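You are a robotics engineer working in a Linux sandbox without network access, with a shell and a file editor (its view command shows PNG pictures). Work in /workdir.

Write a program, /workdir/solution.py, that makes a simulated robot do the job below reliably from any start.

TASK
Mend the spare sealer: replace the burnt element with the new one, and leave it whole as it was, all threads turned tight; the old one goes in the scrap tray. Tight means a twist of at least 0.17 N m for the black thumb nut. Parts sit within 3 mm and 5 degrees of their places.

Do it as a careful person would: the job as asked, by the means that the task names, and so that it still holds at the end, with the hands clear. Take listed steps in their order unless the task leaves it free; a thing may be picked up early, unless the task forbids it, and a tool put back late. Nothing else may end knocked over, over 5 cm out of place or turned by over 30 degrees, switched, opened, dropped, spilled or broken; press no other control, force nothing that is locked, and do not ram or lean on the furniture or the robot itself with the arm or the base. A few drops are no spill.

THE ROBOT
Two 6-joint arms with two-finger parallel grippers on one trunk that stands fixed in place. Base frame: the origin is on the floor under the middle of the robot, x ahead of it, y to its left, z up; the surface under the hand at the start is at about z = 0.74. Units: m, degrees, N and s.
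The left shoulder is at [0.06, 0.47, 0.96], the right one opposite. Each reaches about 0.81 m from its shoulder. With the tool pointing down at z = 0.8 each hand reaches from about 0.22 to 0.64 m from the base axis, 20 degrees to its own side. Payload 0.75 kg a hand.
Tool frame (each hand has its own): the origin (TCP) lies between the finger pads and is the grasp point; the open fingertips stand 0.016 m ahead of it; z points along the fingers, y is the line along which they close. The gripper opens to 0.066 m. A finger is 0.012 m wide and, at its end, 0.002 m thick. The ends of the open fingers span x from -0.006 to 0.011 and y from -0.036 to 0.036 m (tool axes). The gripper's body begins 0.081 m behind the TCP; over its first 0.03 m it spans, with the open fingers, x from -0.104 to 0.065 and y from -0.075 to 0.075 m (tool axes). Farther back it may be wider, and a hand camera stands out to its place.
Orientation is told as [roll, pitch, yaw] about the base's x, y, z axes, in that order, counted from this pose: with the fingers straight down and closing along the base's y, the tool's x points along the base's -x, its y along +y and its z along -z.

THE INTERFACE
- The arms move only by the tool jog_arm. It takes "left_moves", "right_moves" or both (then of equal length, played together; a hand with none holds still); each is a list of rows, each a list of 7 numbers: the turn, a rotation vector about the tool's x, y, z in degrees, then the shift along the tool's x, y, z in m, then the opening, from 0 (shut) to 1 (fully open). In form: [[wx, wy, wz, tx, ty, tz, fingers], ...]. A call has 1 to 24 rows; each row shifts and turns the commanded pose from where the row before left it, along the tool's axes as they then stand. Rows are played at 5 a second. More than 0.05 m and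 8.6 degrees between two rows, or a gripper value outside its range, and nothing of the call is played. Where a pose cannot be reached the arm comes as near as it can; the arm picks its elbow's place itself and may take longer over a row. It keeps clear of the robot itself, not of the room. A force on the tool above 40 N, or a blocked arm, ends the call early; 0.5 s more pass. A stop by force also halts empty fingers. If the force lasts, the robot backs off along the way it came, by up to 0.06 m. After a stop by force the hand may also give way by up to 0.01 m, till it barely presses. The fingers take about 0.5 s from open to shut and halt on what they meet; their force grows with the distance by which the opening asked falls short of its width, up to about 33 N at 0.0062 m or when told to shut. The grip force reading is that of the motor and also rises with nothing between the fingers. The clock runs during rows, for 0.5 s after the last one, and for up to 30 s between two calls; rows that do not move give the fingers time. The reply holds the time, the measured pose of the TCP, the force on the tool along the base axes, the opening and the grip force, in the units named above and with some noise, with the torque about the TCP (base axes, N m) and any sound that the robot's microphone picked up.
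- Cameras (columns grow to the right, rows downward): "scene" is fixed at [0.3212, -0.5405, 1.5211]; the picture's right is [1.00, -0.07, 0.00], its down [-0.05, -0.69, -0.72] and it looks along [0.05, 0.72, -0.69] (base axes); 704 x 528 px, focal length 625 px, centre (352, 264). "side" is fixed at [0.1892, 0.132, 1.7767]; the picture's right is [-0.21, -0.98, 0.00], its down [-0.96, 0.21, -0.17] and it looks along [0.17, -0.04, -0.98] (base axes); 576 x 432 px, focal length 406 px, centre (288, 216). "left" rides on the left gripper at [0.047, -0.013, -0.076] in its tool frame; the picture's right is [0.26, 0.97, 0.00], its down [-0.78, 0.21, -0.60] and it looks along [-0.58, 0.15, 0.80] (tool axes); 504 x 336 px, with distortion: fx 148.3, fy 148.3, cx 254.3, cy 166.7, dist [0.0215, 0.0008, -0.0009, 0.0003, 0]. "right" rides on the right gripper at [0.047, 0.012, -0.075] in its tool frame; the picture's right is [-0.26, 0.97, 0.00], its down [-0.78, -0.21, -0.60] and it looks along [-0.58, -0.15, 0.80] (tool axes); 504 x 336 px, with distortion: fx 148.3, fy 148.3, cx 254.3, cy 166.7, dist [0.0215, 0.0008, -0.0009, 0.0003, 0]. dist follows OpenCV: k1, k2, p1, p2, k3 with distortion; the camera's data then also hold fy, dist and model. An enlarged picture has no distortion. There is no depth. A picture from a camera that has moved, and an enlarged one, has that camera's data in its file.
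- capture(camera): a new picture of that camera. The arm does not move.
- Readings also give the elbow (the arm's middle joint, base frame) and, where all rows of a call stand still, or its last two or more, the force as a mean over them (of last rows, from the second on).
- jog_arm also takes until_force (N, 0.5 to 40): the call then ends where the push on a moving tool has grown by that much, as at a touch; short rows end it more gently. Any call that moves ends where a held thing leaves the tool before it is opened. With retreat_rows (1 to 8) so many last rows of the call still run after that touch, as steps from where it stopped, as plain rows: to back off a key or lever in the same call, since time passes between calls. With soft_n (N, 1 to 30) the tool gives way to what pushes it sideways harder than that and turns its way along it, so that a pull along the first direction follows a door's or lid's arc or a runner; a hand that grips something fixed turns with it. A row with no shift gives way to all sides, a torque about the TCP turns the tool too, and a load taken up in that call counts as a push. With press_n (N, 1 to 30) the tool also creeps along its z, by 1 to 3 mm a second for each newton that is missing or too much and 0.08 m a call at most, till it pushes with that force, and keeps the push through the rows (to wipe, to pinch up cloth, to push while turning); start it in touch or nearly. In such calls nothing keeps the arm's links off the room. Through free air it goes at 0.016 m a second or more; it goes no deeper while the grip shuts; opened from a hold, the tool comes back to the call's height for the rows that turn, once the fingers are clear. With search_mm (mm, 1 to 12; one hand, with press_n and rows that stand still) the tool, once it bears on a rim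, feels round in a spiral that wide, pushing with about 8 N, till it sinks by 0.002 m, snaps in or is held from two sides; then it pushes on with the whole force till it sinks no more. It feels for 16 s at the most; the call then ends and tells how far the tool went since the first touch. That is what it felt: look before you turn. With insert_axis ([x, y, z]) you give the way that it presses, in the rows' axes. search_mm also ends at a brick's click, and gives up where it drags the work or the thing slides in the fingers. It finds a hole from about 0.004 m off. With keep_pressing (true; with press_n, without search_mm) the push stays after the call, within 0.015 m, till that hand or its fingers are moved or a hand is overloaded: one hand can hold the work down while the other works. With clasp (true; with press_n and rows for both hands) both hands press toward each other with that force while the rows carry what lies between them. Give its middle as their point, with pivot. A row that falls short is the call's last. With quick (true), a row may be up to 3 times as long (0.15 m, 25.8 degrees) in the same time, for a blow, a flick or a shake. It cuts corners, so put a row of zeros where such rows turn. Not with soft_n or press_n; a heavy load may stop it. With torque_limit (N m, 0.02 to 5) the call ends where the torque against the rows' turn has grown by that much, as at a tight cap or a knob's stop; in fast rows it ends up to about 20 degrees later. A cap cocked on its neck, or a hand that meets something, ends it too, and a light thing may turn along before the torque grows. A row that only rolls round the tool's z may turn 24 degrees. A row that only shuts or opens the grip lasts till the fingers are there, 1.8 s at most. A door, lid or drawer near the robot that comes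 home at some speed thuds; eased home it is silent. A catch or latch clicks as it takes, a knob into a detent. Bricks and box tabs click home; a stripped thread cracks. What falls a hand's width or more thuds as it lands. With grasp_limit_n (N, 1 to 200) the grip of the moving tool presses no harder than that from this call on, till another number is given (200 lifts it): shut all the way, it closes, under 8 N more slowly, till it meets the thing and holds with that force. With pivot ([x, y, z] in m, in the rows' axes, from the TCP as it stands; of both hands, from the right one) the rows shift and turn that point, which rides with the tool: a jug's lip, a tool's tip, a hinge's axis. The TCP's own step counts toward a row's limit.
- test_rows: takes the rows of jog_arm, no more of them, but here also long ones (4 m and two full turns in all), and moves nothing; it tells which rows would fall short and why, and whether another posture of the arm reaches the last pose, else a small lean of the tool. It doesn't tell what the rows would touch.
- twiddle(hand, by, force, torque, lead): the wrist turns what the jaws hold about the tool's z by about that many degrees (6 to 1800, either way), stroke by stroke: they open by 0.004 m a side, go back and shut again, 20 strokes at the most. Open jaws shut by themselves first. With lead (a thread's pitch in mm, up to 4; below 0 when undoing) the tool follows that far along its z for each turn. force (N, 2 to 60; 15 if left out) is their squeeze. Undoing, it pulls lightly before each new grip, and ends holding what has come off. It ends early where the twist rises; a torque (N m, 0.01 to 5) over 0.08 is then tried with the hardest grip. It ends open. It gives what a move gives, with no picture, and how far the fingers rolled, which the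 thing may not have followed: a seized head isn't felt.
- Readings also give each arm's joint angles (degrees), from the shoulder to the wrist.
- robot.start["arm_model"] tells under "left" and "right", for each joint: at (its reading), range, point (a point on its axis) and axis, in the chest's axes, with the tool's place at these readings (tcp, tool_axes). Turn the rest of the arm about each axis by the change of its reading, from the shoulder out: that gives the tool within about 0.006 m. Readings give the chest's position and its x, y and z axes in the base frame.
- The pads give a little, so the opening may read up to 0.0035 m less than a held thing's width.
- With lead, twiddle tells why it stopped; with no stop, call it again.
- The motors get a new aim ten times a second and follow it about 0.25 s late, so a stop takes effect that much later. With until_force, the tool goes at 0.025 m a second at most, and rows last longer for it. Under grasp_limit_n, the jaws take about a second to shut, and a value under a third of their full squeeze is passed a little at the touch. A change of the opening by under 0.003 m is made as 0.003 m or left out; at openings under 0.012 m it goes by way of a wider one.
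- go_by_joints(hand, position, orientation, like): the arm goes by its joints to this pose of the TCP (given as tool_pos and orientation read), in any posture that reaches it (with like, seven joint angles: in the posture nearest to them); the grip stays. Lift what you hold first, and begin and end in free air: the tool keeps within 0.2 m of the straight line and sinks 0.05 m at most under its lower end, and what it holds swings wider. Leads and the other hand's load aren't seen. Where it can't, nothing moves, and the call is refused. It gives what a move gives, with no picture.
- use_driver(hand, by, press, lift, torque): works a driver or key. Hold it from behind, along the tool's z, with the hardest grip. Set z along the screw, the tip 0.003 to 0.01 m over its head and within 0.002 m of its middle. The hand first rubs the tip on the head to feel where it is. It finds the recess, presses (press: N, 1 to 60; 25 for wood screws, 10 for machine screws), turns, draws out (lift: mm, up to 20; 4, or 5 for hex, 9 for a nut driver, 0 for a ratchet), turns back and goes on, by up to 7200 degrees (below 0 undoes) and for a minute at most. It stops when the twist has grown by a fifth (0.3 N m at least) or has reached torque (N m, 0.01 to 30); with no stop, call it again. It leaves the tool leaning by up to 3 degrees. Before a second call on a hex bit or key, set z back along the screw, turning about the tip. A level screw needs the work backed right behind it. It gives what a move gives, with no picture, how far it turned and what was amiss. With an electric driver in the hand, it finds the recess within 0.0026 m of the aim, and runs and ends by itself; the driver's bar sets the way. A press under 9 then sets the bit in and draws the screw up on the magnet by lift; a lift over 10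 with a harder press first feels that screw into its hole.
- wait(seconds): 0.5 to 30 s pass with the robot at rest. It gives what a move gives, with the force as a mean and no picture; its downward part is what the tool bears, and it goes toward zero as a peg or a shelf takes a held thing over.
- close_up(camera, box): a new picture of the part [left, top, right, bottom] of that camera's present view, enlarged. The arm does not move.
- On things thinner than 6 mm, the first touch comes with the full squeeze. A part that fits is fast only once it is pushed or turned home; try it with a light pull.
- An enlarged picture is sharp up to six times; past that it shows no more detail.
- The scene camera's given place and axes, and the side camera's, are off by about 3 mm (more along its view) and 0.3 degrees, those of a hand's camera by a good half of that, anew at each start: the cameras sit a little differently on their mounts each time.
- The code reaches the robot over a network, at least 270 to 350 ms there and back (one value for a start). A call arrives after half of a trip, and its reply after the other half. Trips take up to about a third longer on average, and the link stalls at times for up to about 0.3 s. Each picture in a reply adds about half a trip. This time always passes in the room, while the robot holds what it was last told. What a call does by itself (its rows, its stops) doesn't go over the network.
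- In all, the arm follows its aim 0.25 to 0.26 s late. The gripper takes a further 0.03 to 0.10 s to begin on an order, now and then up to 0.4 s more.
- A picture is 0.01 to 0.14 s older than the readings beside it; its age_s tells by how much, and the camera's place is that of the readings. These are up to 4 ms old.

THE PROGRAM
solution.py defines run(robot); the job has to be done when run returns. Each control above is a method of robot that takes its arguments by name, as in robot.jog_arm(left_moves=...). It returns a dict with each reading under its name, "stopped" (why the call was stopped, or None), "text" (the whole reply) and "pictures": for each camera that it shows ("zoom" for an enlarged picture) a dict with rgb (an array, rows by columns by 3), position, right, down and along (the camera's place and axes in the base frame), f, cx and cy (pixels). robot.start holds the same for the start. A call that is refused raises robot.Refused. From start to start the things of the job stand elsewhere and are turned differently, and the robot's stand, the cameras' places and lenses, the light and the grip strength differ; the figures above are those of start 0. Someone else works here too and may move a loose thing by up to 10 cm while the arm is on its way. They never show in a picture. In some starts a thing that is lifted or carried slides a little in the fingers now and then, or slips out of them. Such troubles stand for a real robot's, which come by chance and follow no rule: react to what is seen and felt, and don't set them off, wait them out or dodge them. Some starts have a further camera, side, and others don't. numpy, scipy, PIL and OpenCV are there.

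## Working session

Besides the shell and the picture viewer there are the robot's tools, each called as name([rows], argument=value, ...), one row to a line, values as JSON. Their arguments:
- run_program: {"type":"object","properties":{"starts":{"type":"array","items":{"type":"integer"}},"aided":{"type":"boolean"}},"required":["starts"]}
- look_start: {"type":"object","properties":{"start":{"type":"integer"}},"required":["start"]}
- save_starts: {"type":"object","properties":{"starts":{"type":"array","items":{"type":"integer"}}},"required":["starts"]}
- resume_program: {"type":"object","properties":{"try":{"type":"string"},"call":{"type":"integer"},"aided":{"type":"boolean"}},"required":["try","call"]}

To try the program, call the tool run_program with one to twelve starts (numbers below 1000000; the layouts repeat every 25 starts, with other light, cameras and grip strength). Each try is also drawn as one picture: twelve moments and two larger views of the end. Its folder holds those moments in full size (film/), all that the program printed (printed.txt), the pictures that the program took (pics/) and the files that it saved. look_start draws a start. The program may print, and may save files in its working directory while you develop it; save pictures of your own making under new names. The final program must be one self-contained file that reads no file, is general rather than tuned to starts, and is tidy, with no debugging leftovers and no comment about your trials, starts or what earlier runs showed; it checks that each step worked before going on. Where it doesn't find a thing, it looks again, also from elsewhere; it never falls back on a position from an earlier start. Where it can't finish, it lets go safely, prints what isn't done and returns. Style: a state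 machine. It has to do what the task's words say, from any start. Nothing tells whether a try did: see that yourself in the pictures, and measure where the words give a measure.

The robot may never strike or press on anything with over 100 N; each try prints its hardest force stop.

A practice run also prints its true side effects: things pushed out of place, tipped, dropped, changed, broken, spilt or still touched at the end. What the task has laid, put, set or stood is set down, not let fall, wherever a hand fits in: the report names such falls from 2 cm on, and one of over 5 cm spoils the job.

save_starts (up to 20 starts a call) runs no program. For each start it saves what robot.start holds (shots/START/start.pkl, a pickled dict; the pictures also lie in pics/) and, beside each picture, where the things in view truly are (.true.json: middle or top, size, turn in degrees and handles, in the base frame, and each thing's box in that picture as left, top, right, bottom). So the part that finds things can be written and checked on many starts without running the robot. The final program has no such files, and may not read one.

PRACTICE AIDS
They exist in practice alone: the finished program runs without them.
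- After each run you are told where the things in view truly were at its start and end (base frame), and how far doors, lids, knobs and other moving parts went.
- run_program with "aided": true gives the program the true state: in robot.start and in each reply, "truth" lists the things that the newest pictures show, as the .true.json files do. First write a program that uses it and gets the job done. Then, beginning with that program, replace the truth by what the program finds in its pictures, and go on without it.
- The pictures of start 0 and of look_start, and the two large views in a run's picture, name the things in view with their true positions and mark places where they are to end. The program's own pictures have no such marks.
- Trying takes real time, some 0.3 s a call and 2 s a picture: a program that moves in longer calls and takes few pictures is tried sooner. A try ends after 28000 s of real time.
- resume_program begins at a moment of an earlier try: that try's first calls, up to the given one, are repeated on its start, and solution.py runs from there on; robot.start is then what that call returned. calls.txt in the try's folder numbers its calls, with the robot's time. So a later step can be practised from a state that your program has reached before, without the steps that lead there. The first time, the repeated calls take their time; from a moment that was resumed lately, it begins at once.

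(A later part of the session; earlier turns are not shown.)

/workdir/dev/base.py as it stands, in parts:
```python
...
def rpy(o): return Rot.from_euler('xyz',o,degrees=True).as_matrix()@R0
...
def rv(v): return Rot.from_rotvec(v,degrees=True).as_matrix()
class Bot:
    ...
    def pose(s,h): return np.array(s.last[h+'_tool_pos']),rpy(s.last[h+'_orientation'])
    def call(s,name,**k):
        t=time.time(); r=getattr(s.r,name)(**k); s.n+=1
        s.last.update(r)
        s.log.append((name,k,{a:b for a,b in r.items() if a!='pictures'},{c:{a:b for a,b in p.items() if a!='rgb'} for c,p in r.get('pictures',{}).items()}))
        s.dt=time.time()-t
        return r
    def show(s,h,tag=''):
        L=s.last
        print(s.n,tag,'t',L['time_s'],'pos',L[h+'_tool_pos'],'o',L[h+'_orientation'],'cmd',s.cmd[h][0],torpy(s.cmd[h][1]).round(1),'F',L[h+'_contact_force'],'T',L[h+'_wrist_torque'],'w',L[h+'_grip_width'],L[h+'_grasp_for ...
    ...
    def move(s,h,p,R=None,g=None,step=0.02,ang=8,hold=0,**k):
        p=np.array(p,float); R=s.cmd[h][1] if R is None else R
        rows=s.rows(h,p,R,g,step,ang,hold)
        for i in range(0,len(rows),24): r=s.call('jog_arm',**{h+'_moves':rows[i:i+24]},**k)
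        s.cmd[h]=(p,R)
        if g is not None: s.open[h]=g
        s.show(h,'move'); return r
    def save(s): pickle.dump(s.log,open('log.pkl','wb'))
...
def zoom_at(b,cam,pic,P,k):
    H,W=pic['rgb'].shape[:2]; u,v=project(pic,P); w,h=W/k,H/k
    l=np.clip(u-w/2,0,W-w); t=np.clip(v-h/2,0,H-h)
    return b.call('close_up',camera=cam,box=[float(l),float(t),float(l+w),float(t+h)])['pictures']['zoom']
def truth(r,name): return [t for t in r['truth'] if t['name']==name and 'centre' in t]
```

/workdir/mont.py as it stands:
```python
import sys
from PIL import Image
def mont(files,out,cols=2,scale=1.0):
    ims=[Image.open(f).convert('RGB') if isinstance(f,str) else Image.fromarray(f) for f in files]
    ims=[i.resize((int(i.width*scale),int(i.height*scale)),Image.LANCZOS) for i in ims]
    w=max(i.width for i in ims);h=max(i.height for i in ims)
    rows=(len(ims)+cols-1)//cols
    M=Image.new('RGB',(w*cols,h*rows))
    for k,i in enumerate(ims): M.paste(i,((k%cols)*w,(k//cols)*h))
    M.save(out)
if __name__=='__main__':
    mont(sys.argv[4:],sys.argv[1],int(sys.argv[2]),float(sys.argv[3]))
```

View /tmp/a.png

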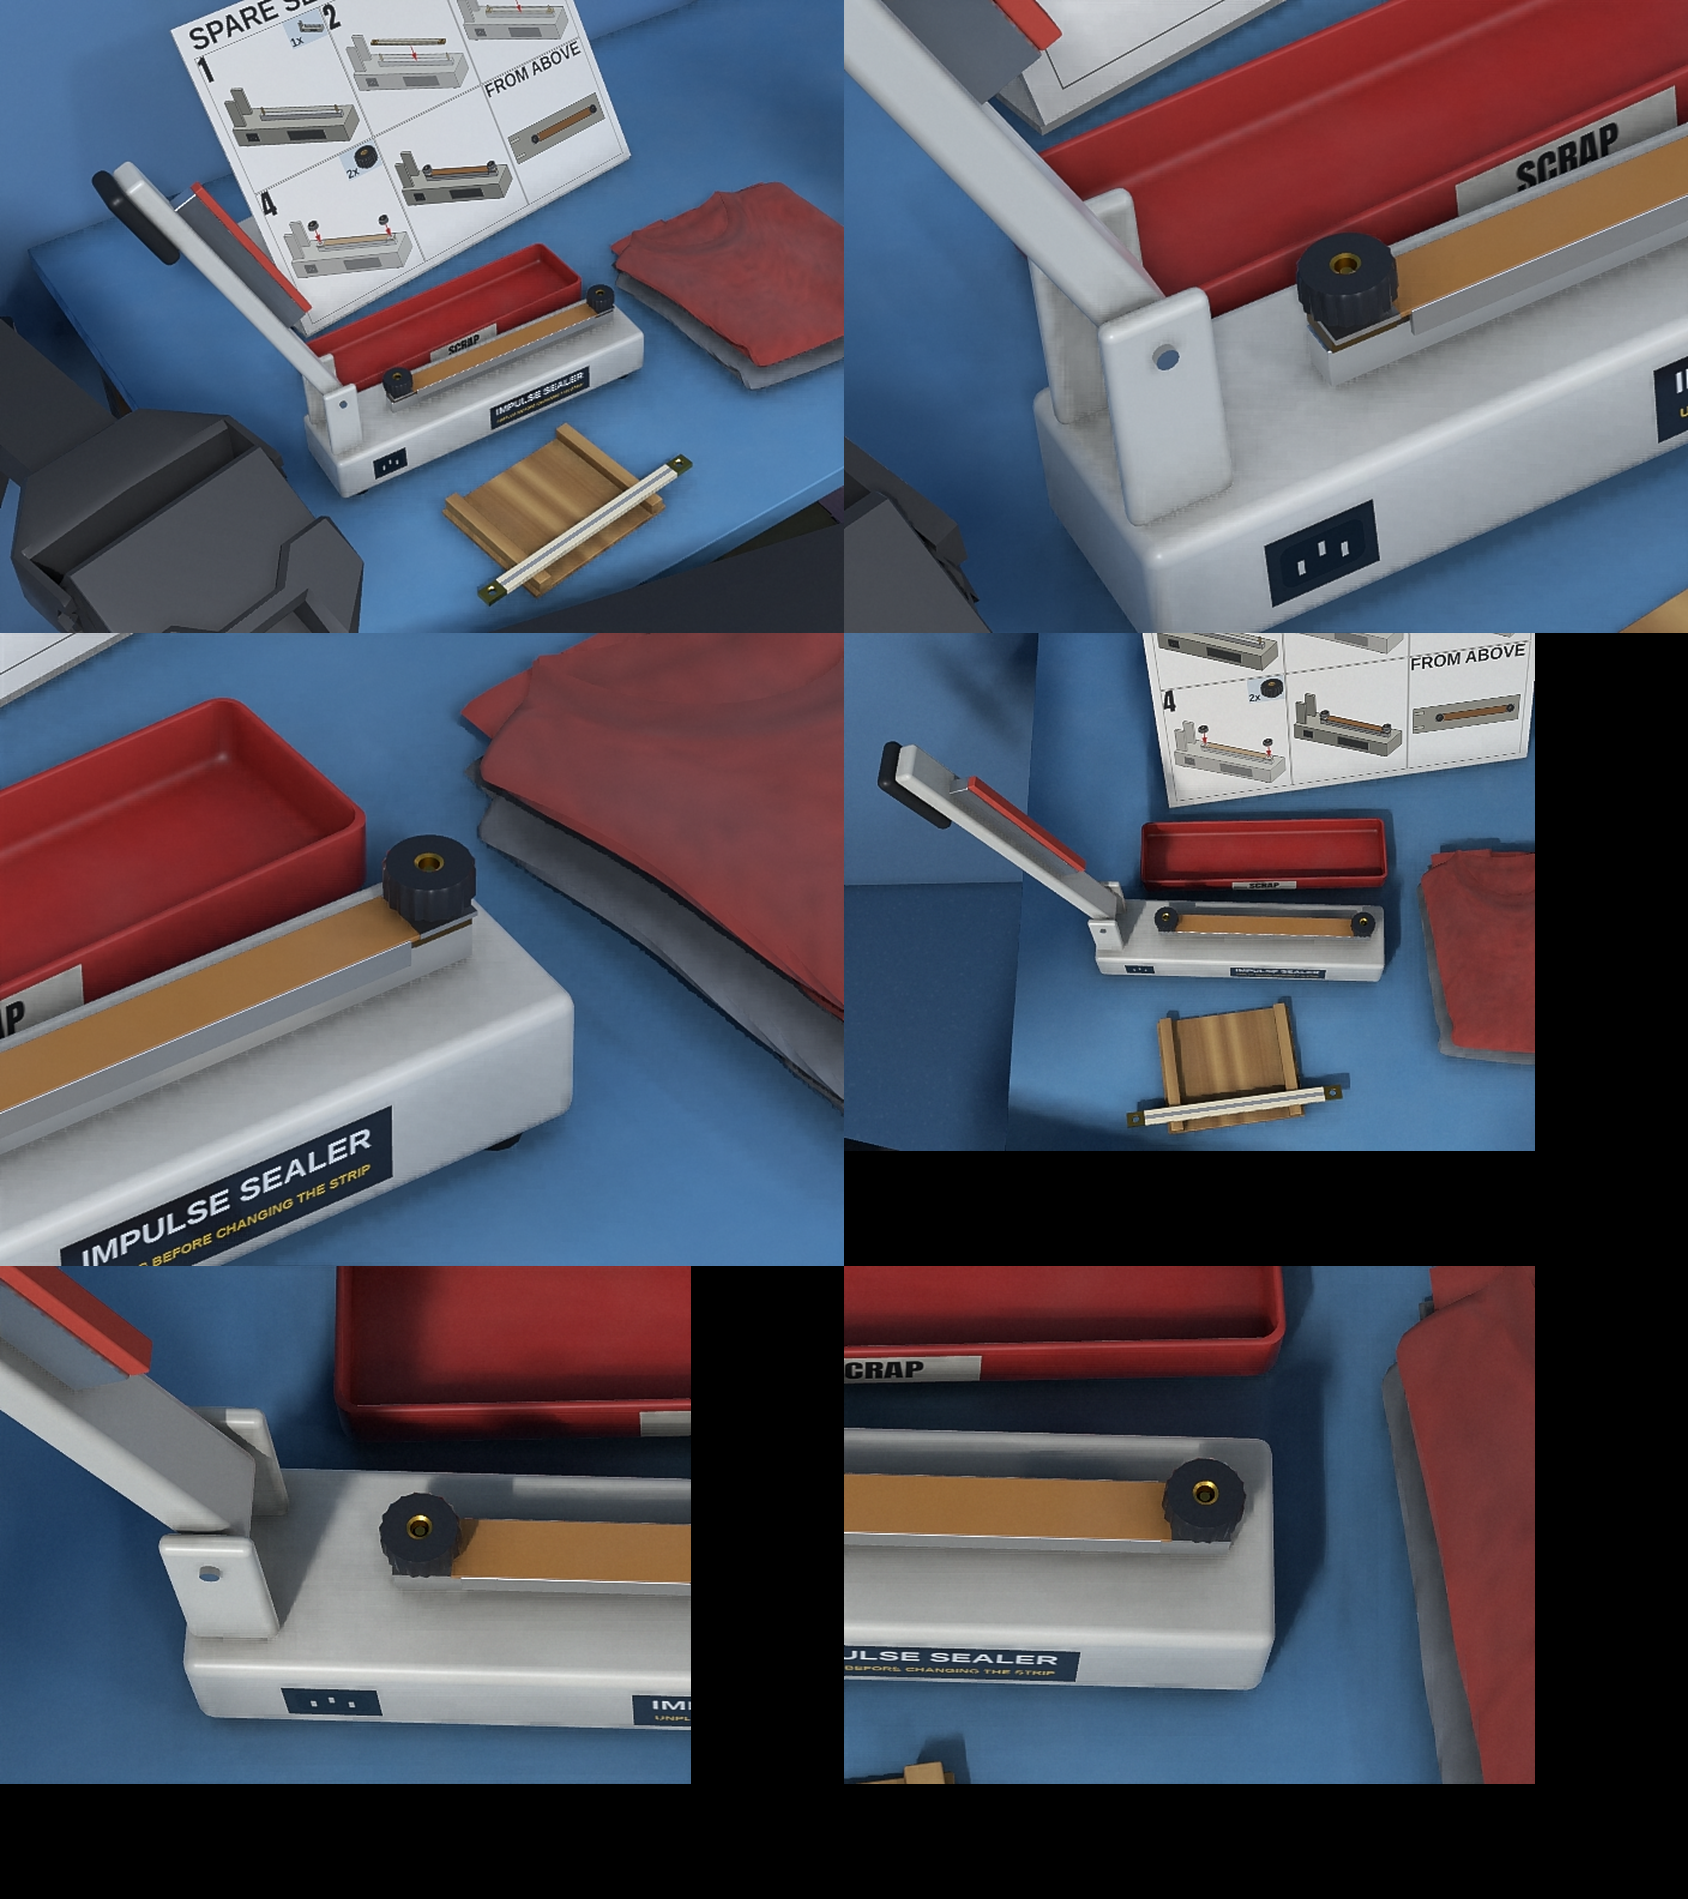

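View /tmp/b.png

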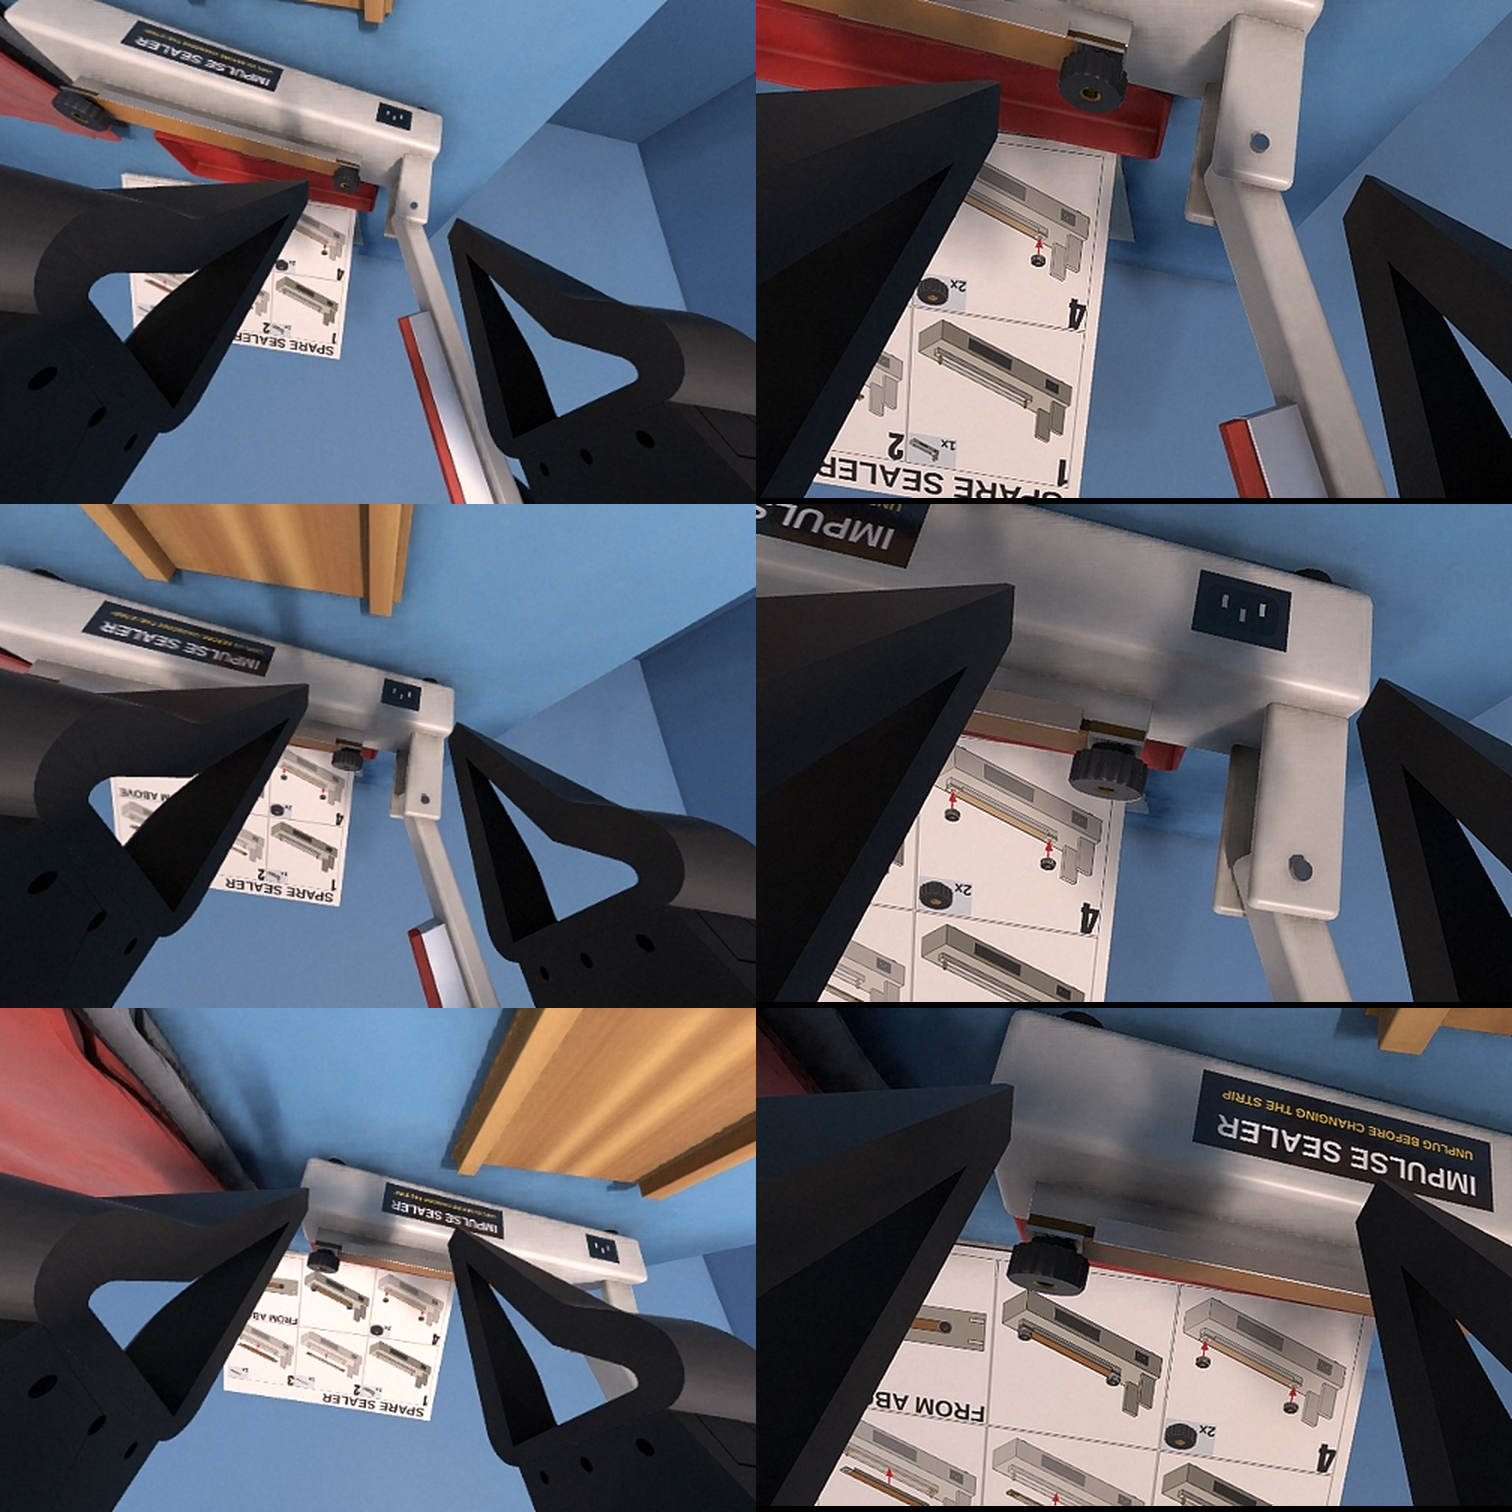

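```bash
cd /workdir; cat >> dev/base.py <<'EOF'
def settle(b,h,p,R,tol=0.0005,n=5,gain=1.0,g=None):
    p=np.array(p,float)
    b.move(h,p,R,g=g,hold=2)
    for i in range(n):
        q,Q=b.pose(h); e=p-q; w=Rot.from_matrix(R@Q.T).as_rotvec(degrees=True)
        print('   err',(e*1000).round(1),w.round(1))
        if np.linalg.norm(e)<tol and np.linalg.norm(w)<0.5: break
        b.move(h,b.cmd[h][0]+gain*e,rv(gain*w)@b.cmd[h][1],hold=2)
def sealer(robot):
    S=truth(robot.start,'jaw cover')[0]; c=np.array(S['centre']); c[2]=0.74
    N=sorted([np.array(t['centre']) for t in truth(robot.start,'black thumb nut')],key=lambda p:-p[1])
    u=N[1]-N[0]; u/=np.linalg.norm(u); v=np.array([-u[1],u[0],0])
    return c,u,v,np.degrees(np.arctan2(u[1],u[0])),N
def snap(b,h,P=None,k=3):
    pic=b.call('capture',camera=h)['pictures'][h]
    if P is not None: zoom_at(b,h,pic,P,k)
    return pic
EOF
cat > dev/e3.py <<'EOF'
def run(robot):
    b=Bot(robot)
    c,u,v,yaw,N=sealer(robot)
    b.move('left',[0.22,b.cmd['left'][0][1],1.05],rpy([0,0,0]))
    b.move('left',[0.22,0.4,1.05],rpy([0,0,0]))
    h='right'; R=rpy([0,0,yaw+90])
    n=N[1]
    b.move(h,n+[0,0,0.15],R)
    settle(b,h,n+[0,0,0.04],R)
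    snap(b,h,n)
    settle(b,h,n+[0,0,0.01],R,g=0.7)
    snap(b,h,n)
    r=b.call('twiddle',hand=h,by=-90,force=25,lead=-0.8); b.show(h); print(r['text'])
    snap(b,h,n)
    r=b.call('twiddle',hand=h,by=-360,force=25,lead=-0.8); b.show(h); print(r['text'][-400:])
    snap(b,h,n)
    for i in range(3):
        r=b.call('twiddle',hand=h,by=-1800,force=25,lead=-0.8); b.show(h); print(r['text'][-400:])
        snap(b,h,n); 
        pic=b.call('capture',camera='scene')['pictures']['scene']; zoom_at(b,'scene',pic,n,6)
        print(truth(b.last,'black thumb nut'))
        if b.last[h+'_grasp_force']>3: break
    b.save()
EOF
cat dev/base.py dev/e3.py > solution.py
```

```text
(no output)
```

run_program(starts=[4], aided=true)

```text
start 4: the program ran to its end; ended at 258 s after 31 calls; force stops 0; side effects: jaw cover is still touched; sealer nut is still touched; picture: runs/005_start4/film.png
truly, at the start (base frame, m): spare sealer middle [0.476, -0.075, 0.796], turned -80.0 degrees; new element middle [0.297, -0.095, 0.758], turned -89.0 degrees; jaw cover middle [0.48, -0.1, 0.802], turned -80.0 degrees; black thumb nut middle [0.463, -0.002, 0.814], turned -80.0 degrees; black thumb nut middle [0.497, -0.199, 0.814], turned -80.0 degrees; scrap tray top [0.593, -0.093, 0.744], turned -87.0 degrees; spare sealer arm middle [0.441, 0.122, 0.985], turned to 115.0 degrees (shut 0.0, open 115.0); strip rest middle [0.341, -0.095, 0.748], turned -89.0 degrees; folded red t-shirt middle [0.486, -0.375, 0.771], turned -86.0 degrees; folded grey t-shirt middle [0.483, -0.372, 0.75], turned -88.0 degrees; scrap tray middle [0.593, -0.093, 0.753], turned -87.0 degrees
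truly, at the end (base frame, m): spare sealer middle [0.474, -0.076, 0.796], turned -81.0 degrees; new element middle [0.297, -0.095, 0.758], turned -89.0 degrees; jaw cover middle [0.478, -0.101, 0.802], turned -81.0 degrees; black thumb nut middle [0.462, -0.002, 0.814], turned -81.0 degrees; black thumb nut middle [0.494, -0.2, 0.814], turned 86.0 degrees; burnt element middle [0.478, -0.101, 0.802], turned -81.0 degrees; scrap tray top [0.593, -0.093, 0.744], turned -87.0 degrees; scrap tray middle [0.593, -0.093, 0.753], turned -87.0 degrees; folded red t-shirt middle [0.486, -0.375, 0.771], turned -86.0 degrees; folded grey t-shirt middle [0.483, -0.372, 0.75], turned -88.0 degrees; strip rest middle [0.341, -0.095, 0.748], turned -89.0 degrees; sealer leaflet middle [0.768, -0.163, 0.873], turned -82.0 degrees; spare sealer arm middle [0.442, 0.122, 0.985], turned to 115.0 degrees (shut 0.0, open 115.0); yellow t-shirt middle [0.419, -0.618, 0.77], its own corners (two of the hem, then the upper outer ends) [[0.341, -0.601, 0.742], [0.41, -0.647, 0.744], [0.412, -0.704, 0.741], [0.36, -0.532, 0.741]], the middle of its top edge [0.519, -0.638, 0.749], 17% lying open
truly, parts that move: spare sealer arm turns from 0 (shut) to 115 (open) degrees: 115 at the start, 115 to 115 on the way, 115 at the end
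os [0.4984, -0.1998, 0.828] o [0.5, -0.1, -168.4] cmd [ 0.4946 -0.2005  0.8187] [-0.2  0.5 10. ] F [4.5, 2.0, 1.5] T [-0.06, 0.03, -0.08] w 0.0656 0.1 q [31.8, 40.8, 0.0, 72.9, -0.5, 66.5, -159.6] stop None [] 124.2
ight_contact_force: [4.5, 2.0, 1.5]
right_mean force: [4.19, 2.8, 1.82]
right_wrist_torque: [-0.06, 0.03, -0.08]
right_grip_width: 0.0656
right_grasp_force: 0.1
right_joint angles: [31.8, 40.8, 0.0, 72.9, -0.5, 66.5, -159.6]
right_elbow: [0.2651, -0.343, 1.1479]
chest position: [0.0001, 0.0001, 0.9599]
chest axes: [[1.0, 0.0, 0.0], [0.0, 1.0, 0.0], [0.0, 0.0, 1.0]]
fingers rolled: -69.0
strokes: 4
22  t 183.8 pos [0.5026, -0.2019, 0.8253] o [1.6, -0.5, -152.4] cmd [ 0.4946 -0.2005  0.8187] [-0.2  0.5 10. ] F [0.6, -2.1, 4.3] T [-0.07, 0.0, 0.01] w 0.0656 0.1 q [31.8, 41.8, 0.0, 71.6, -1.7, 67.1, -175.1] stop None [] 73.5
ight_contact_force: [0.6, -2.1, 4.3]
right_mean force: [1.31, -2.08, 5.69]
right_wrist_torque: [-0.07, 0.0, 0.01]
right_grip_width: 0.0656
right_grasp_force: 0.1
right_joint angles: [31.8, 41.8, 0.0, 71.6, -1.7, 67.1, -175.1]
right_elbow: [0.2681, -0.341, 1.1439]
chest position: [0.0001, 0.0001, 0.9599]
chest axes: [[1.0, 0.0, 0.0], [0.0, 1.0, 0.0], [0.0, 0.0, 1.0]]
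fingers rolled: -3.0
strokes: 3
[{'name': 'black thumb nut', 'centre': [0.462, -0.002, 0.814], 'size': [0.025, 0.024, 0.014], 'yaw': -81.0, 'tilt': 0, 'foot_top_z': [0.807, 0.821]}, {'name': 'black thumb nut', 'centre': [0.494, -0.199, 0.814], 'size': [0.025, 0.024, 0.014], 'yaw': 86.0, 'tilt': 0, 'foot_top_z': [0.807, 0.821]}]
27  t 255.7 pos [0.5024, -0.196, 0.824] o [2.1, -1.5, -151.5] cmd [ 0.4946 -0.2005  0.8187] [-0.2  0.5 10. ] F [1.6, 0.2, 3.3] T [-0.08, 0.27, -0.08] w 0.0196 33.4 q [32.5, 43.2, 0.0, 69.2, -2.1, 69.2, -175.2] stop the arm has no room for the strokes [] 79.6
 [1.36, 0.11, 2.91]
right_wrist_torque: [-0.08, 0.27, -0.08]
right_grip_width: 0.0196
right_grasp_force: 33.4
right_joint angles: [32.5, 43.2, 0.0, 69.2, -2.1, 69.2, -175.2]
right_elbow: [0.2701, -0.336, 1.1378]
chest position: [0.0002, 0.0001, 0.9599]
chest axes: [[1.0, 0.0, -0.0001], [0.0, 1.0, 0.0], [0.0001, 0.0, 1.0]]
fingers rolled: -2.0
strokes: 3
stopped: the arm has no room for the strokes
[{'name': 'black thumb nut', 'centre': [0.462, -0.002, 0.814], 'size': [0.025, 0.024, 0.014], 'yaw': -81.0, 'tilt': 0, 'foot_top_z': [0.807, 0.821]}, {'name': 'black thumb nut', 'centre': [0.494, -0.2, 0.814], 'size': [0.025, 0.024, 0.014], 'yaw': 87.0, 'tilt': 0, 'foot_top_z': [0.807, 0.821]}]
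```

```bash
cd /workdir; for D in $(ls -d runs/* | tail -1); do echo $D; cat $D/printed.txt | grep -v '^left_\|^chest' | cut -c1-330; ls $D/pics | grep png | tr '\n' ' '; done
```

```text
runs/005_start4
1 move t 2.3 pos [0.2224, 0.0944, 1.0463] o [0.4, -0.2, -0.1] cmd [0.22   0.0957 1.05  ] [0. 0. 0.] F [5.0, -10.1, 2.8] T [-0.11, -0.02, -0.15] w 0.066 0.1 q [66.8, 9.9, 0.0, 80.0, -0.3, 90.4, 66.6] stop None [] 1.6
2 move t 6.3 pos [0.2198, 0.3981, 1.0506] o [-0.8, -0.5, 0.2] cmd [0.22 0.4  1.05] [0. 0. 0.] F [3.9, -3.7, 4.4] T [0.02, -0.12, 0.12] w 0.066 0.0 q [23.5, -35.8, 0.0, 123.5, 0.6, 91.6, 23.6] stop None [] 2.6
3 move t 9.4 pos [0.4942, -0.1996, 0.964] o [0.0, 0.2, 9.7] cmd [ 0.497 -0.199  0.964] [0.  0.  9.8] F [-13.3, -7.4, -4.3] T [-0.01, -0.12, -0.12] w 0.066 0.1 q [31.9, 32.9, 0.0, 60.2, 0.1, 87.2, 22.1] stop None [] 2.1
4 move t 11.8 pos [0.4989, -0.1961, 0.8591] o [0.2, -0.4, 9.8] cmd [ 0.497 -0.199  0.854] [0.  0.  9.8] F [1.0, 0.7, 3.8] T [-0.09, 0.08, -0.05] w 0.066 0.1 q [31.9, 38.4, 0.0, 71.0, 0.1, 70.2, 22.1] stop None [] 1.5
   err [-1.9 -2.9 -5.1] [-0.3  0.4 -0. ]
5 move t 13.2 pos [0.4957, -0.1987, 0.8521] o [0.0, 0.1, 9.9] cmd [ 0.4951 -0.2019  0.8489] [-0.2  0.4  9.8] F [-4.1, -0.7, 1.9] T [0.02, -0.13, -0.1] w 0.066 0.0 q [31.9, 38.4, 0.0, 72.4, 0.1, 69.4, 22.0] stop None [] 1.1
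   err [ 1.3 -0.3  1.9] [ 0.  -0.1 -0.1]
6 move t 14.6 pos [0.4949, -0.1999, 0.852] o [-0.1, 0.4, 9.9] cmd [ 0.4964 -0.2022  0.8508] [-0.2  0.3  9.7] F [-9.1, -4.0, 1.4] T [0.05, -0.15, -0.08] w 0.066 0.0 q [31.8, 38.4, 0.0, 72.3, 0.1, 69.7, 21.9] stop None [] 0.9
   err [2.1 0.9 2. ] [ 0.2 -0.4 -0.1]
7 move t 16.1 pos [0.4964, -0.1997, 0.8533] o [-0.2, 0.2, 9.9] cmd [ 0.4985 -0.2013  0.8528] [-0.1 -0.1  9.6] F [-12.2, -6.9, 0.8] T [0.11, -0.09, 0.09] w 0.066 0.0 q [31.8, 38.5, 0.0, 71.9, -0.1, 69.9, 21.9] stop None [] 0.9
   err [0.6 0.7 0.7] [ 0.2 -0.2 -0.1]
8 move t 17.5 pos [0.4974, -0.1987, 0.8543] o [-0.1, 0.2, 9.8] cmd [ 0.4991 -0.2006  0.8535] [ 0.1 -0.3  9.5] F [-12.4, -5.9, 1.1] T [0.01, -0.15, 0.03] w 0.066 0.0 q [31.8, 38.6, 0.0, 71.5, 0.0, 70.1, 21.9] stop None [] 0.9
   err [-0.4 -0.3 -0.3] [ 0.1 -0.2 -0. ]
9 move t 18.9 pos [0.4992, -0.1967, 0.8534] o [0.4, -0.5, 9.7] cmd [ 0.4987 -0.2009  0.8532] [ 0.2 -0.5  9.4] F [4.4, 3.7, 1.7] T [-0.13, 0.07, 0.04] w 0.066 0.2 q [31.8, 38.6, 0.0, 71.7, 0.2, 69.1, 21.9] stop None [] 1.0
12 move t 21.5 pos [0.4994, -0.1975, 0.8293] o [0.2, -0.5, 9.6] cmd [ 0.497 -0.199  0.824] [0.  0.  9.8] F [1.6, 0.5, 4.1] T [-0.15, 0.06, 0.01] w 0.046 0.0 q [31.8, 40.6, 0.0, 72.9, 0.0, 66.0, 22.1] stop None [] 1.0
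   err [-2.4 -1.5 -5.3] [-0.3  0.5  0.2]
13 move t 22.9 pos [0.4973, -0.199, 0.8239] o [0.0, 0.0, 9.7] cmd [ 0.4946 -0.2005  0.8187] [-0.2  0.5 10. ] F [-2.6, -1.0, 3.4] T [0.09, -0.06, -0.16] w 0.046 0.1 q [31.8, 40.8, 0.0, 73.7, 0.0, 65.5, 22.1] stop None [] 2.1
   err [-0.3  0.   0.1] [0.  0.  0.1]
16  t 31.6 pos [0.4971, -0.1998, 0.8234] o [0.1, -0.1, 99.5] cmd [ 0.4946 -0.2005  0.8187] [-0.2  0.5 10. ] F [2.6, 2.6, 2.6] T [-0.12, 0.03, -0.09] w 0.038 0.0 q [31.7, 40.9, 0.0, 73.8, 0.1, 65.5, -67.9] stop None [] 17.2
time_s: 31.6
right_tool_pos: [0.4971, -0.1998, 0.8234]
right_orientation: [0.1, -0.1, 99.5]
right_contact_force: [2.6, 2.6, 2.6]
right_mean force: [3.25, 2.25, 2.81]
right_wrist_torque: [-0.12, 0.03, -0.09]
right_grip_width: 0.038
right_grasp_force: 0.0
right_joint angles: [31.7, 40.9, 0.0, 73.8, 0.1, 65.5, -67.9]
right_elbow: [0.2651, -0.343, 1.1479]
fingers rolled: -90.0
strokes: 2
19  t 118.0 pos [0.4984, -0.1998, 0.828] o [0.5, -0.1, -168.4] cmd [ 0.4946 -0.2005  0.8187] [-0.2  0.5 10. ] F [4.5, 2.0, 1.5] T [-0.06, 0.03, -0.08] w 0.0656 0.1 q [31.8, 40.8, 0.0, 72.9, -0.5, 66.5, -159.6] stop None [] 124.2
ight_contact_force: [4.5, 2.0, 1.5]
right_mean force: [4.19, 2.8, 1.82]
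right_wrist_torque: [-0.06, 0.03, -0.08]
right_grip_width: 0.0656
right_grasp_force: 0.1
right_joint angles: [31.8, 40.8, 0.0, 72.9, -0.5, 66.5, -159.6]
right_elbow: [0.2651, -0.343, 1.1479]
fingers rolled: -69.0
strokes: 4
22  t 183.8 pos [0.5026, -0.2019, 0.8253] o [1.6, -0.5, -152.4] cmd [ 0.4946 -0.2005  0.8187] [-0.2  0.5 10. ] F [0.6, -2.1, 4.3] T [-0.07, 0.0, 0.01] w 0.0656 0.1 q [31.8, 41.8, 0.0, 71.6, -1.7, 67.1, -175.1] stop None [] 73.5
ight_contact_force: [0.6, -2.1, 4.3]
right_mean force: [1.31, -2.08, 5.69]
right_wrist_torque: [-0.07, 0.0, 0.01]
right_grip_width: 0.0656
right_grasp_force: 0.1
right_joint angles: [31.8, 41.8, 0.0, 71.6, -1.7, 67.1, -175.1]
right_elbow: [0.2681, -0.341, 1.1439]
fingers rolled: -3.0
strokes: 3
[{'name': 'black thumb nut', 'centre': [0.462, -0.002, 0.814], 'size': [0.025, 0.024, 0.014], 'yaw': -81.0, 'tilt': 0, 'foot_top_z': [0.807, 0.821]}, {'name': 'black thumb nut', 'centre': [0.494, -0.199, 0.814], 'size': [0.025, 0.024, 0.014], 'yaw': 86.0, 'tilt': 0, 'foot_top_z': [0.807, 0.821]}]
27  t 255.7 pos [0.5024, -0.196, 0.824] o [2.1, -1.5, -151.5] cmd [ 0.4946 -0.2005  0.8187] [-0.2  0.5 10. ] F [1.6, 0.2, 3.3] T [-0.08, 0.27, -0.08] w 0.0196 33.4 q [32.5, 43.2, 0.0, 69.2, -2.1, 69.2, -175.2] stop the arm has no room for the strokes [] 79.6
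 [1.36, 0.11, 2.91]
right_wrist_torque: [-0.08, 0.27, -0.08]
right_grip_width: 0.0196
right_grasp_force: 33.4
right_joint angles: [32.5, 43.2, 0.0, 69.2, -2.1, 69.2, -175.2]
right_elbow: [0.2701, -0.336, 1.1378]
fingers rolled: -2.0
strokes: 3
stopped: the arm has no room for the strokes
[{'name': 'black thumb nut', 'centre': [0.462, -0.002, 0.814], 'size': [0.025, 0.024, 0.014], 'yaw': -81.0, 'tilt': 0, 'foot_top_z': [0.807, 0.821]}, {'name': 'black thumb nut', 'centre': [0.494, -0.2, 0.814], 'size': [0.025, 0.024, 0.014], 'yaw': 87.0, 'tilt': 0, 'foot_top_z': [0.807, 0.821]}]
000_left.png 000_right.png 000_scene.png 000_side.png 013_right.png 014_zoom.png 018_right.png 019_zoom.png 022_right.png 023_zoom.png 026_right.png 027_zoom.png 030_right.png 031_zoom.png 032_scene.png 033_zoom.png 036_right.png 037_zoom.png 038_scene.png 039_zoom.png 
```

```bash
cd /workdir; P=runs/005_start4/pics; python3 mont.py /tmp/a.png 3 1.1 $P/014_zoom.png $P/018_right.png $P/019_zoom.png $P/023_zoom.png $P/027_zoom.png $P/031_zoom.png;  python3 mont.py /tmp/b.png 2 1 $P/032_scene.png $P/039_zoom.png; python3 - <<'EOF'
import pickle
L=pickle.load(open('/workdir/runs/005_start4/log.pkl','rb'))
for n,k,r,p in L:
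    if n=='twiddle': print(k,{a:b for a,b in r.items() if not a.startswith(('left','right','chest','text'))})
    if n=='capture': print([ (t['centre'],t['yaw']) for t in r['truth'] if 'nut' in t['name']])
EOF
```

```text
[([0.463, -0.002, 0.814], -80.0), ([0.497, -0.199, 0.814], -80.0)]
[([0.463, -0.002, 0.814], -80.0), ([0.497, -0.199, 0.814], -80.0)]
{'hand': 'right', 'by': -90, 'force': 25, 'lead': -0.8} {'stopped': None, 'time_s': 31.6, 'fingers rolled': -90.0, 'strokes': 2, 'truth': [{'name': 'spare sealer', 'centre': [0.476, -0.075, 0.796], 'size': [0.3, 0.072, 0.112], 'yaw': -80.0, 'tilt': 0, 'foot_top_z': [0.74, 0.852]}, {'name': 'new element', 'centre': [0.297, -0.095, 0.758], 'size': [0.218, 0.014, 0.005], 'yaw': -89.0, 'tilt': 0, 'foot_top_z': [0.756, 0.761]}, {'name': 'jaw cover', 'centre': [0.48, -0.1, 0.802], 'size': [0.218, 0.02, 0.009], 'yaw': -80.0, 'tilt': 0, 'foot_top_z': [0.797, 0.807]}, {'name': 'black thumb nut', 'centre': [0.463, -0.002, 0.814], 'size': [0.025, 0.024, 0.014], 'yaw': -80.0, 'tilt': 0, 'foot_top_z': [0.807, 0.821]}, {'name': 'black thumb nut', 'centre': [0.497, -0.199, 0.814], 'size': [0.025, 0.024, 0.014], 'yaw': 9.0, 'tilt': 0, 'foot_top_z': [0.807, 0.821]}, {'name': 'scrap tray', 'top': [0.593, -0.093, 0.744], 'size': [0.264, 0.069], 'yaw': -87.0}, {'name': 'scrap tray', 'centre': [0.593, -0.093, 0.753], 'size': [0.27, 0.075, 0.026], 'yaw': -87.0, 'tilt': 0, 'foot_top_z': [0.74, 0.766]}, {'name': 'folded red t-shirt', 'centre': [0.486, -0.375, 0.771], 'size': [0.215, 0.244, 0.021], 'yaw': -86.0, 'tilt': 0, 'foot_top_z': [0.761, 0.781]}, {'name': 'folded grey t-shirt', 'centre': [0.483, -0.372, 0.75], 'size': [0.215, 0.244, 0.021], 'yaw': -88.0, 'tilt': 0, 'foot_top_z': [0.738, 0.762]}, {'name': 'strip rest', 'centre': [0.341, -0.095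, 0.748], 'size': [0.14, 0.12, 0.016], 'yaw': -89.0, 'tilt': 0, 'foot_top_z': [0.74, 0.756]}, {'name': 'sealer leaflet', 'centre': [0.768, -0.163, 0.873], 'size': [0.42, 0.193, 0.265], 'yaw': -82.0, 'tilt': 0, 'foot_top_z': [0.74, 1.005]}, {'name': 'spare sealer arm', 'centre': [0.441, 0.122, 0.985], 'handles': [[0.432, 0.174, 1.059]], 'moves': 'turns', 'axis': [-0.99, -0.17, 0.0], 'pivot': [0.453, 0.057, 0.84], 'now': 115.0, 'shut_open': [0.0, 115.0]}, {'name': 'yellow t-shirt', 'centre': [0.419, -0.618, 0.77], 'corners': [[0.415, -0.724, 0.752], [0.534, -0.648, 0.746], [0.414, -0.518, 0.749], [0.321, -0.528, 0.755]], 'top_z': 0.828, 'own_corners': [[0.341, -0.601, 0.742], [0.41, -0.647, 0.744], [0.412, -0.704, 0.741], [0.36, -0.532, 0.741]], 'lies_open': 0.17, 'neck': [0.519, -0.638, 0.749]}]}
[([0.463, -0.002, 0.814], -80.0), ([0.497, -0.199, 0.814], 9.0)]
{'hand': 'right', 'by': -360, 'force': 25, 'lead': -0.8} {'stopped': None, 'time_s': 118.0, 'fingers rolled': -69.0, 'strokes': 4, 'truth': [{'name': 'spare sealer', 'centre': [0.474, -0.076, 0.796], 'size': [0.3, 0.072, 0.112], 'yaw': -81.0, 'tilt': 0, 'foot_top_z': [0.74, 0.852]}, {'name': 'new element', 'centre': [0.297, -0.095, 0.758], 'size': [0.218, 0.014, 0.005], 'yaw': -89.0, 'tilt': 0, 'foot_top_z': [0.756, 0.761]}, {'name': 'jaw cover', 'centre': [0.478, -0.101, 0.802], 'size': [0.218, 0.02, 0.009], 'yaw': -81.0, 'tilt': 0, 'foot_top_z': [0.797, 0.807]}, {'name': 'black thumb nut', 'centre': [0.462, -0.002, 0.814], 'size': [0.025, 0.024, 0.014], 'yaw': -81.0, 'tilt': 0, 'foot_top_z': [0.807, 0.821]}, {'name': 'black thumb nut', 'centre': [0.494, -0.199, 0.814], 'size': [0.025, 0.024, 0.014], 'yaw': 88.0, 'tilt': 0, 'foot_top_z': [0.807, 0.821]}, {'name': 'burnt element', 'centre': [0.478, -0.101, 0.802], 'size':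 [0.218, 0.014, 0.005], 'yaw': -81.0, 'tilt': 0, 'foot_top_z': [0.8, 0.805]}, {'name': 'scrap tray', 'top': [0.593, -0.093, 0.744], 'size': [0.264, 0.069], 'yaw': -87.0}, {'name': 'scrap tray', 'centre': [0.593, -0.093, 0.753], 'size': [0.27, 0.075, 0.026], 'yaw': -87.0, 'tilt': 0, 'foot_top_z': [0.74, 0.766]}, {'name': 'folded red t-shirt', 'centre': [0.486, -0.375, 0.771], 'size': [0.215, 0.244, 0.021], 'yaw': -86.0, 'tilt': 0, 'foot_top_z': [0.761, 0.781]}, {'name': 'folded grey t-shirt', 'centre': [0.483, -0.372, 0.75], 'size': [0.215, 0.244, 0.021], 'yaw': -88.0, 'tilt': 0, 'foot_top_z': [0.738, 0.762]}, {'name': 'strip rest', 'centre': [0.341, -0.095, 0.748], 'size': [0.14, 0.12, 0.016], 'yaw': -89.0, 'tilt': 0, 'foot_top_z': [0.74, 0.756]}, {'name': 'sealer leaflet', 'centre': [0.768, -0.163, 0.873], 'size': [0.42, 0.193, 0.265], 'yaw': -82.0, 'tilt': 0, 'foot_top_z': [0.74, 1.005]}, {'name': 'spare sealer arm', 'centre': [0.442, 0.122, 0.985], 'handles': [[0.434, 0.174, 1.059]], 'moves': 'turns', 'axis': [-0.99, -0.16, 0.0], 'pivot': [0.453, 0.056, 0.84], 'now': 115.0, 'shut_open': [0.0, 115.0]}, {'name': 'yellow t-shirt', 'centre': [0.419, -0.618, 0.77], 'corners': [[0.415, -0.724, 0.752], [0.534, -0.648, 0.746], [0.414, -0.518, 0.749], [0.321, -0.528, 0.755]], 'top_z': 0.828, 'own_corners': [[0.341, -0.601, 0.742], [0.41, -0.647, 0.744], [0.412, -0.704, 0.741], [0.36, -0.532, 0.741]], 'lies_open': 0.17, 'neck': [0.519, -0.638, 0.749]}]}
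[([0.462, -0.002, 0.814], -81.0), ([0.494, -0.199, 0.814], 88.0)]
{'hand': 'right', 'by': -1800, 'force': 25, 'lead': -0.8} {'stopped': None, 'time_s': 183.8, 'fingers rolled': -3.0, 'strokes': 3, 'truth': [{'name': 'spare sealer', 'centre': [0.474, -0.076, 0.796], 'size': [0.3, 0.072, 0.112], 'yaw': -81.0, 'tilt': 0, 'foot_top_z': [0.74, 0.852]}, {'name': 'new element', 'centre': [0.297, -0.095, 0.758], 'size': [0.218, 0.014, 0.005], 'yaw': -89.0, 'tilt': 0, 'foot_top_z': [0.756, 0.761]}, {'name': 'jaw cover', 'centre': [0.478, -0.101, 0.802], 'size': [0.218, 0.02, 0.009], 'yaw': -81.0, 'tilt': 0, 'foot_top_z': [0.797, 0.807]}, {'name': 'black thumb nut', 'centre': [0.462, -0.002, 0.814], 'size': [0.025, 0.024, 0.014], 'yaw': -81.0, 'tilt': 0, 'foot_top_z': [0.807, 0.821]}, {'name': 'black thumb nut', 'centre': [0.494, -0.199, 0.814], 'size': [0.025, 0.024, 0.014], 'yaw': 86.0, 'tilt': 0, 'foot_top_z': [0.807, 0.821]}, {'name': 'burnt element', 'centre': [0.478, -0.101, 0.802], 'size': [0.218, 0.014, 0.005], 'yaw': -81.0, 'tilt': 0, 'foot_top_z': [0.8, 0.805]}, {'name': 'scrap tray', 'top': [0.593, -0.093, 0.744], 'size': [0.264, 0.069], 'yaw': -87.0}, {'name': 'scrap tray', 'centre': [0.593, -0.093, 0.753], 'size': [0.27, 0.075, 0.026], 'yaw': -87.0, 'tilt': 0, 'foot_top_z': [0.74, 0.766]}, {'name': 'folded red t-shirt', 'centre': [0.486, -0.375, 0.771], 'size': [0.215, 0.244, 0.021], 'yaw': -86.0, 'tilt': 0, 'foot_top_z': [0.761, 0.781]}, {'name': 'folded grey t-shirt', 'centre': [0.483, -0.372, 0.75], 'size': [0.215, 0.244, 0.021], 'yaw': -88.0, 'tilt': 0, 'foot_top_z': [0.738, 0.762]}, {'name': 'strip rest', 'centre': [0.341, -0.095, 0.748], 'size': [0.14, 0.12, 0.016], 'yaw': -89.0, 'tilt': 0, 'foot_top_z': [0.74, 0.756]}, {'name': 'sealer leaflet', 'centre': [0.768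, -0.163, 0.873], 'size': [0.42, 0.193, 0.265], 'yaw': -82.0, 'tilt': 0, 'foot_top_z': [0.74, 1.005]}, {'name': 'spare sealer arm', 'centre': [0.442, 0.122, 0.985], 'handles': [[0.434, 0.174, 1.059]], 'moves': 'turns', 'axis': [-0.99, -0.16, 0.0], 'pivot': [0.453, 0.056, 0.84], 'now': 115.0, 'shut_open': [0.0, 115.0]}, {'name': 'yellow t-shirt', 'centre': [0.419, -0.618, 0.77], 'corners': [[0.415, -0.724, 0.752], [0.534, -0.648, 0.746], [0.414, -0.518, 0.749], [0.321, -0.528, 0.755]], 'top_z': 0.828, 'own_corners': [[0.341, -0.601, 0.742], [0.41, -0.647, 0.744], [0.412, -0.704, 0.741], [0.36, -0.532, 0.741]], 'lies_open': 0.17, 'neck': [0.519, -0.638, 0.749]}]}
[([0.462, -0.002, 0.814], -81.0), ([0.494, -0.199, 0.814], 86.0)]
[([0.462, -0.002, 0.814], -81.0), ([0.494, -0.199, 0.814], 86.0)]
{'hand': 'right', 'by': -1800, 'force': 25, 'lead': -0.8} {'stopped': 'the arm has no room for the strokes', 'time_s': 255.7, 'fingers rolled': -2.0, 'strokes': 3, 'truth': [{'name': 'spare sealer', 'centre': [0.474, -0.076, 0.796], 'size': [0.3, 0.072, 0.112], 'yaw': -81.0, 'tilt': 0, 'foot_top_z': [0.74, 0.852]}, {'name': 'new element', 'centre': [0.297, -0.095, 0.758], 'size': [0.218, 0.014, 0.005], 'yaw': -89.0, 'tilt': 0, 'foot_top_z': [0.756, 0.761]}, {'name': 'jaw cover', 'centre': [0.478, -0.101, 0.802], 'size': [0.218, 0.02, 0.009], 'yaw': -81.0, 'tilt': 0, 'foot_top_z': [0.797, 0.807]}, {'name': 'black thumb nut', 'centre': [0.462, -0.002, 0.814], 'size': [0.025, 0.024, 0.014], 'yaw': -81.0, 'tilt': 0, 'foot_top_z': [0.807, 0.821]}, {'name': 'black thumb nut', 'centre': [0.494, -0.2, 0.814], 'size': [0.025, 0.024, 0.014], 'yaw': 87.0, 'tilt': 0, 'foot_top_z': [0.807, 0.821]}, {'name': 'scrap tray', 'top': [0.593, -0.093, 0.744], 'size': [0.264, 0.069], 'yaw': -87.0}, {'name':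 'scrap tray', 'centre': [0.593, -0.093, 0.753], 'size': [0.27, 0.075, 0.026], 'yaw': -87.0, 'tilt': 0, 'foot_top_z': [0.74, 0.766]}, {'name': 'folded red t-shirt', 'centre': [0.486, -0.375, 0.771], 'size': [0.215, 0.244, 0.021], 'yaw': -86.0, 'tilt': 0, 'foot_top_z': [0.761, 0.781]}, {'name': 'folded grey t-shirt', 'centre': [0.483, -0.372, 0.75], 'size': [0.215, 0.244, 0.021], 'yaw': -88.0, 'tilt': 0, 'foot_top_z': [0.738, 0.762]}, {'name': 'strip rest', 'centre': [0.341, -0.095, 0.748], 'size': [0.14, 0.12, 0.016], 'yaw': -89.0, 'tilt': 0, 'foot_top_z': [0.74, 0.756]}, {'name': 'sealer leaflet', 'centre': [0.768, -0.163, 0.873], 'size': [0.42, 0.193, 0.265], 'yaw': -82.0, 'tilt': 0, 'foot_top_z': [0.74, 1.005]}, {'name': 'spare sealer arm', 'centre': [0.442, 0.122, 0.985], 'handles': [[0.434, 0.173, 1.059]], 'moves': 'turns', 'axis': [-0.99, -0.16, 0.0], 'pivot': [0.453, 0.056, 0.84], 'now': 115.0, 'shut_open': [0.0, 115.0]}, {'name': 'yellow t-shirt', 'centre': [0.419, -0.618, 0.77], 'corners': [[0.415, -0.724, 0.752], [0.534, -0.648, 0.746], [0.414, -0.518, 0.749], [0.321, -0.528, 0.755]], 'top_z': 0.828, 'own_corners': [[0.341, -0.601, 0.742], [0.41, -0.647, 0.744], [0.412, -0.704, 0.741], [0.36, -0.532, 0.741]], 'lies_open': 0.17, 'neck': [0.519, -0.638, 0.749]}]}
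[([0.462, -0.002, 0.814], -81.0), ([0.494, -0.2, 0.814], 87.0)]
[([0.462, -0.002, 0.814], -81.0), ([0.494, -0.2, 0.814], 87.0)]
```

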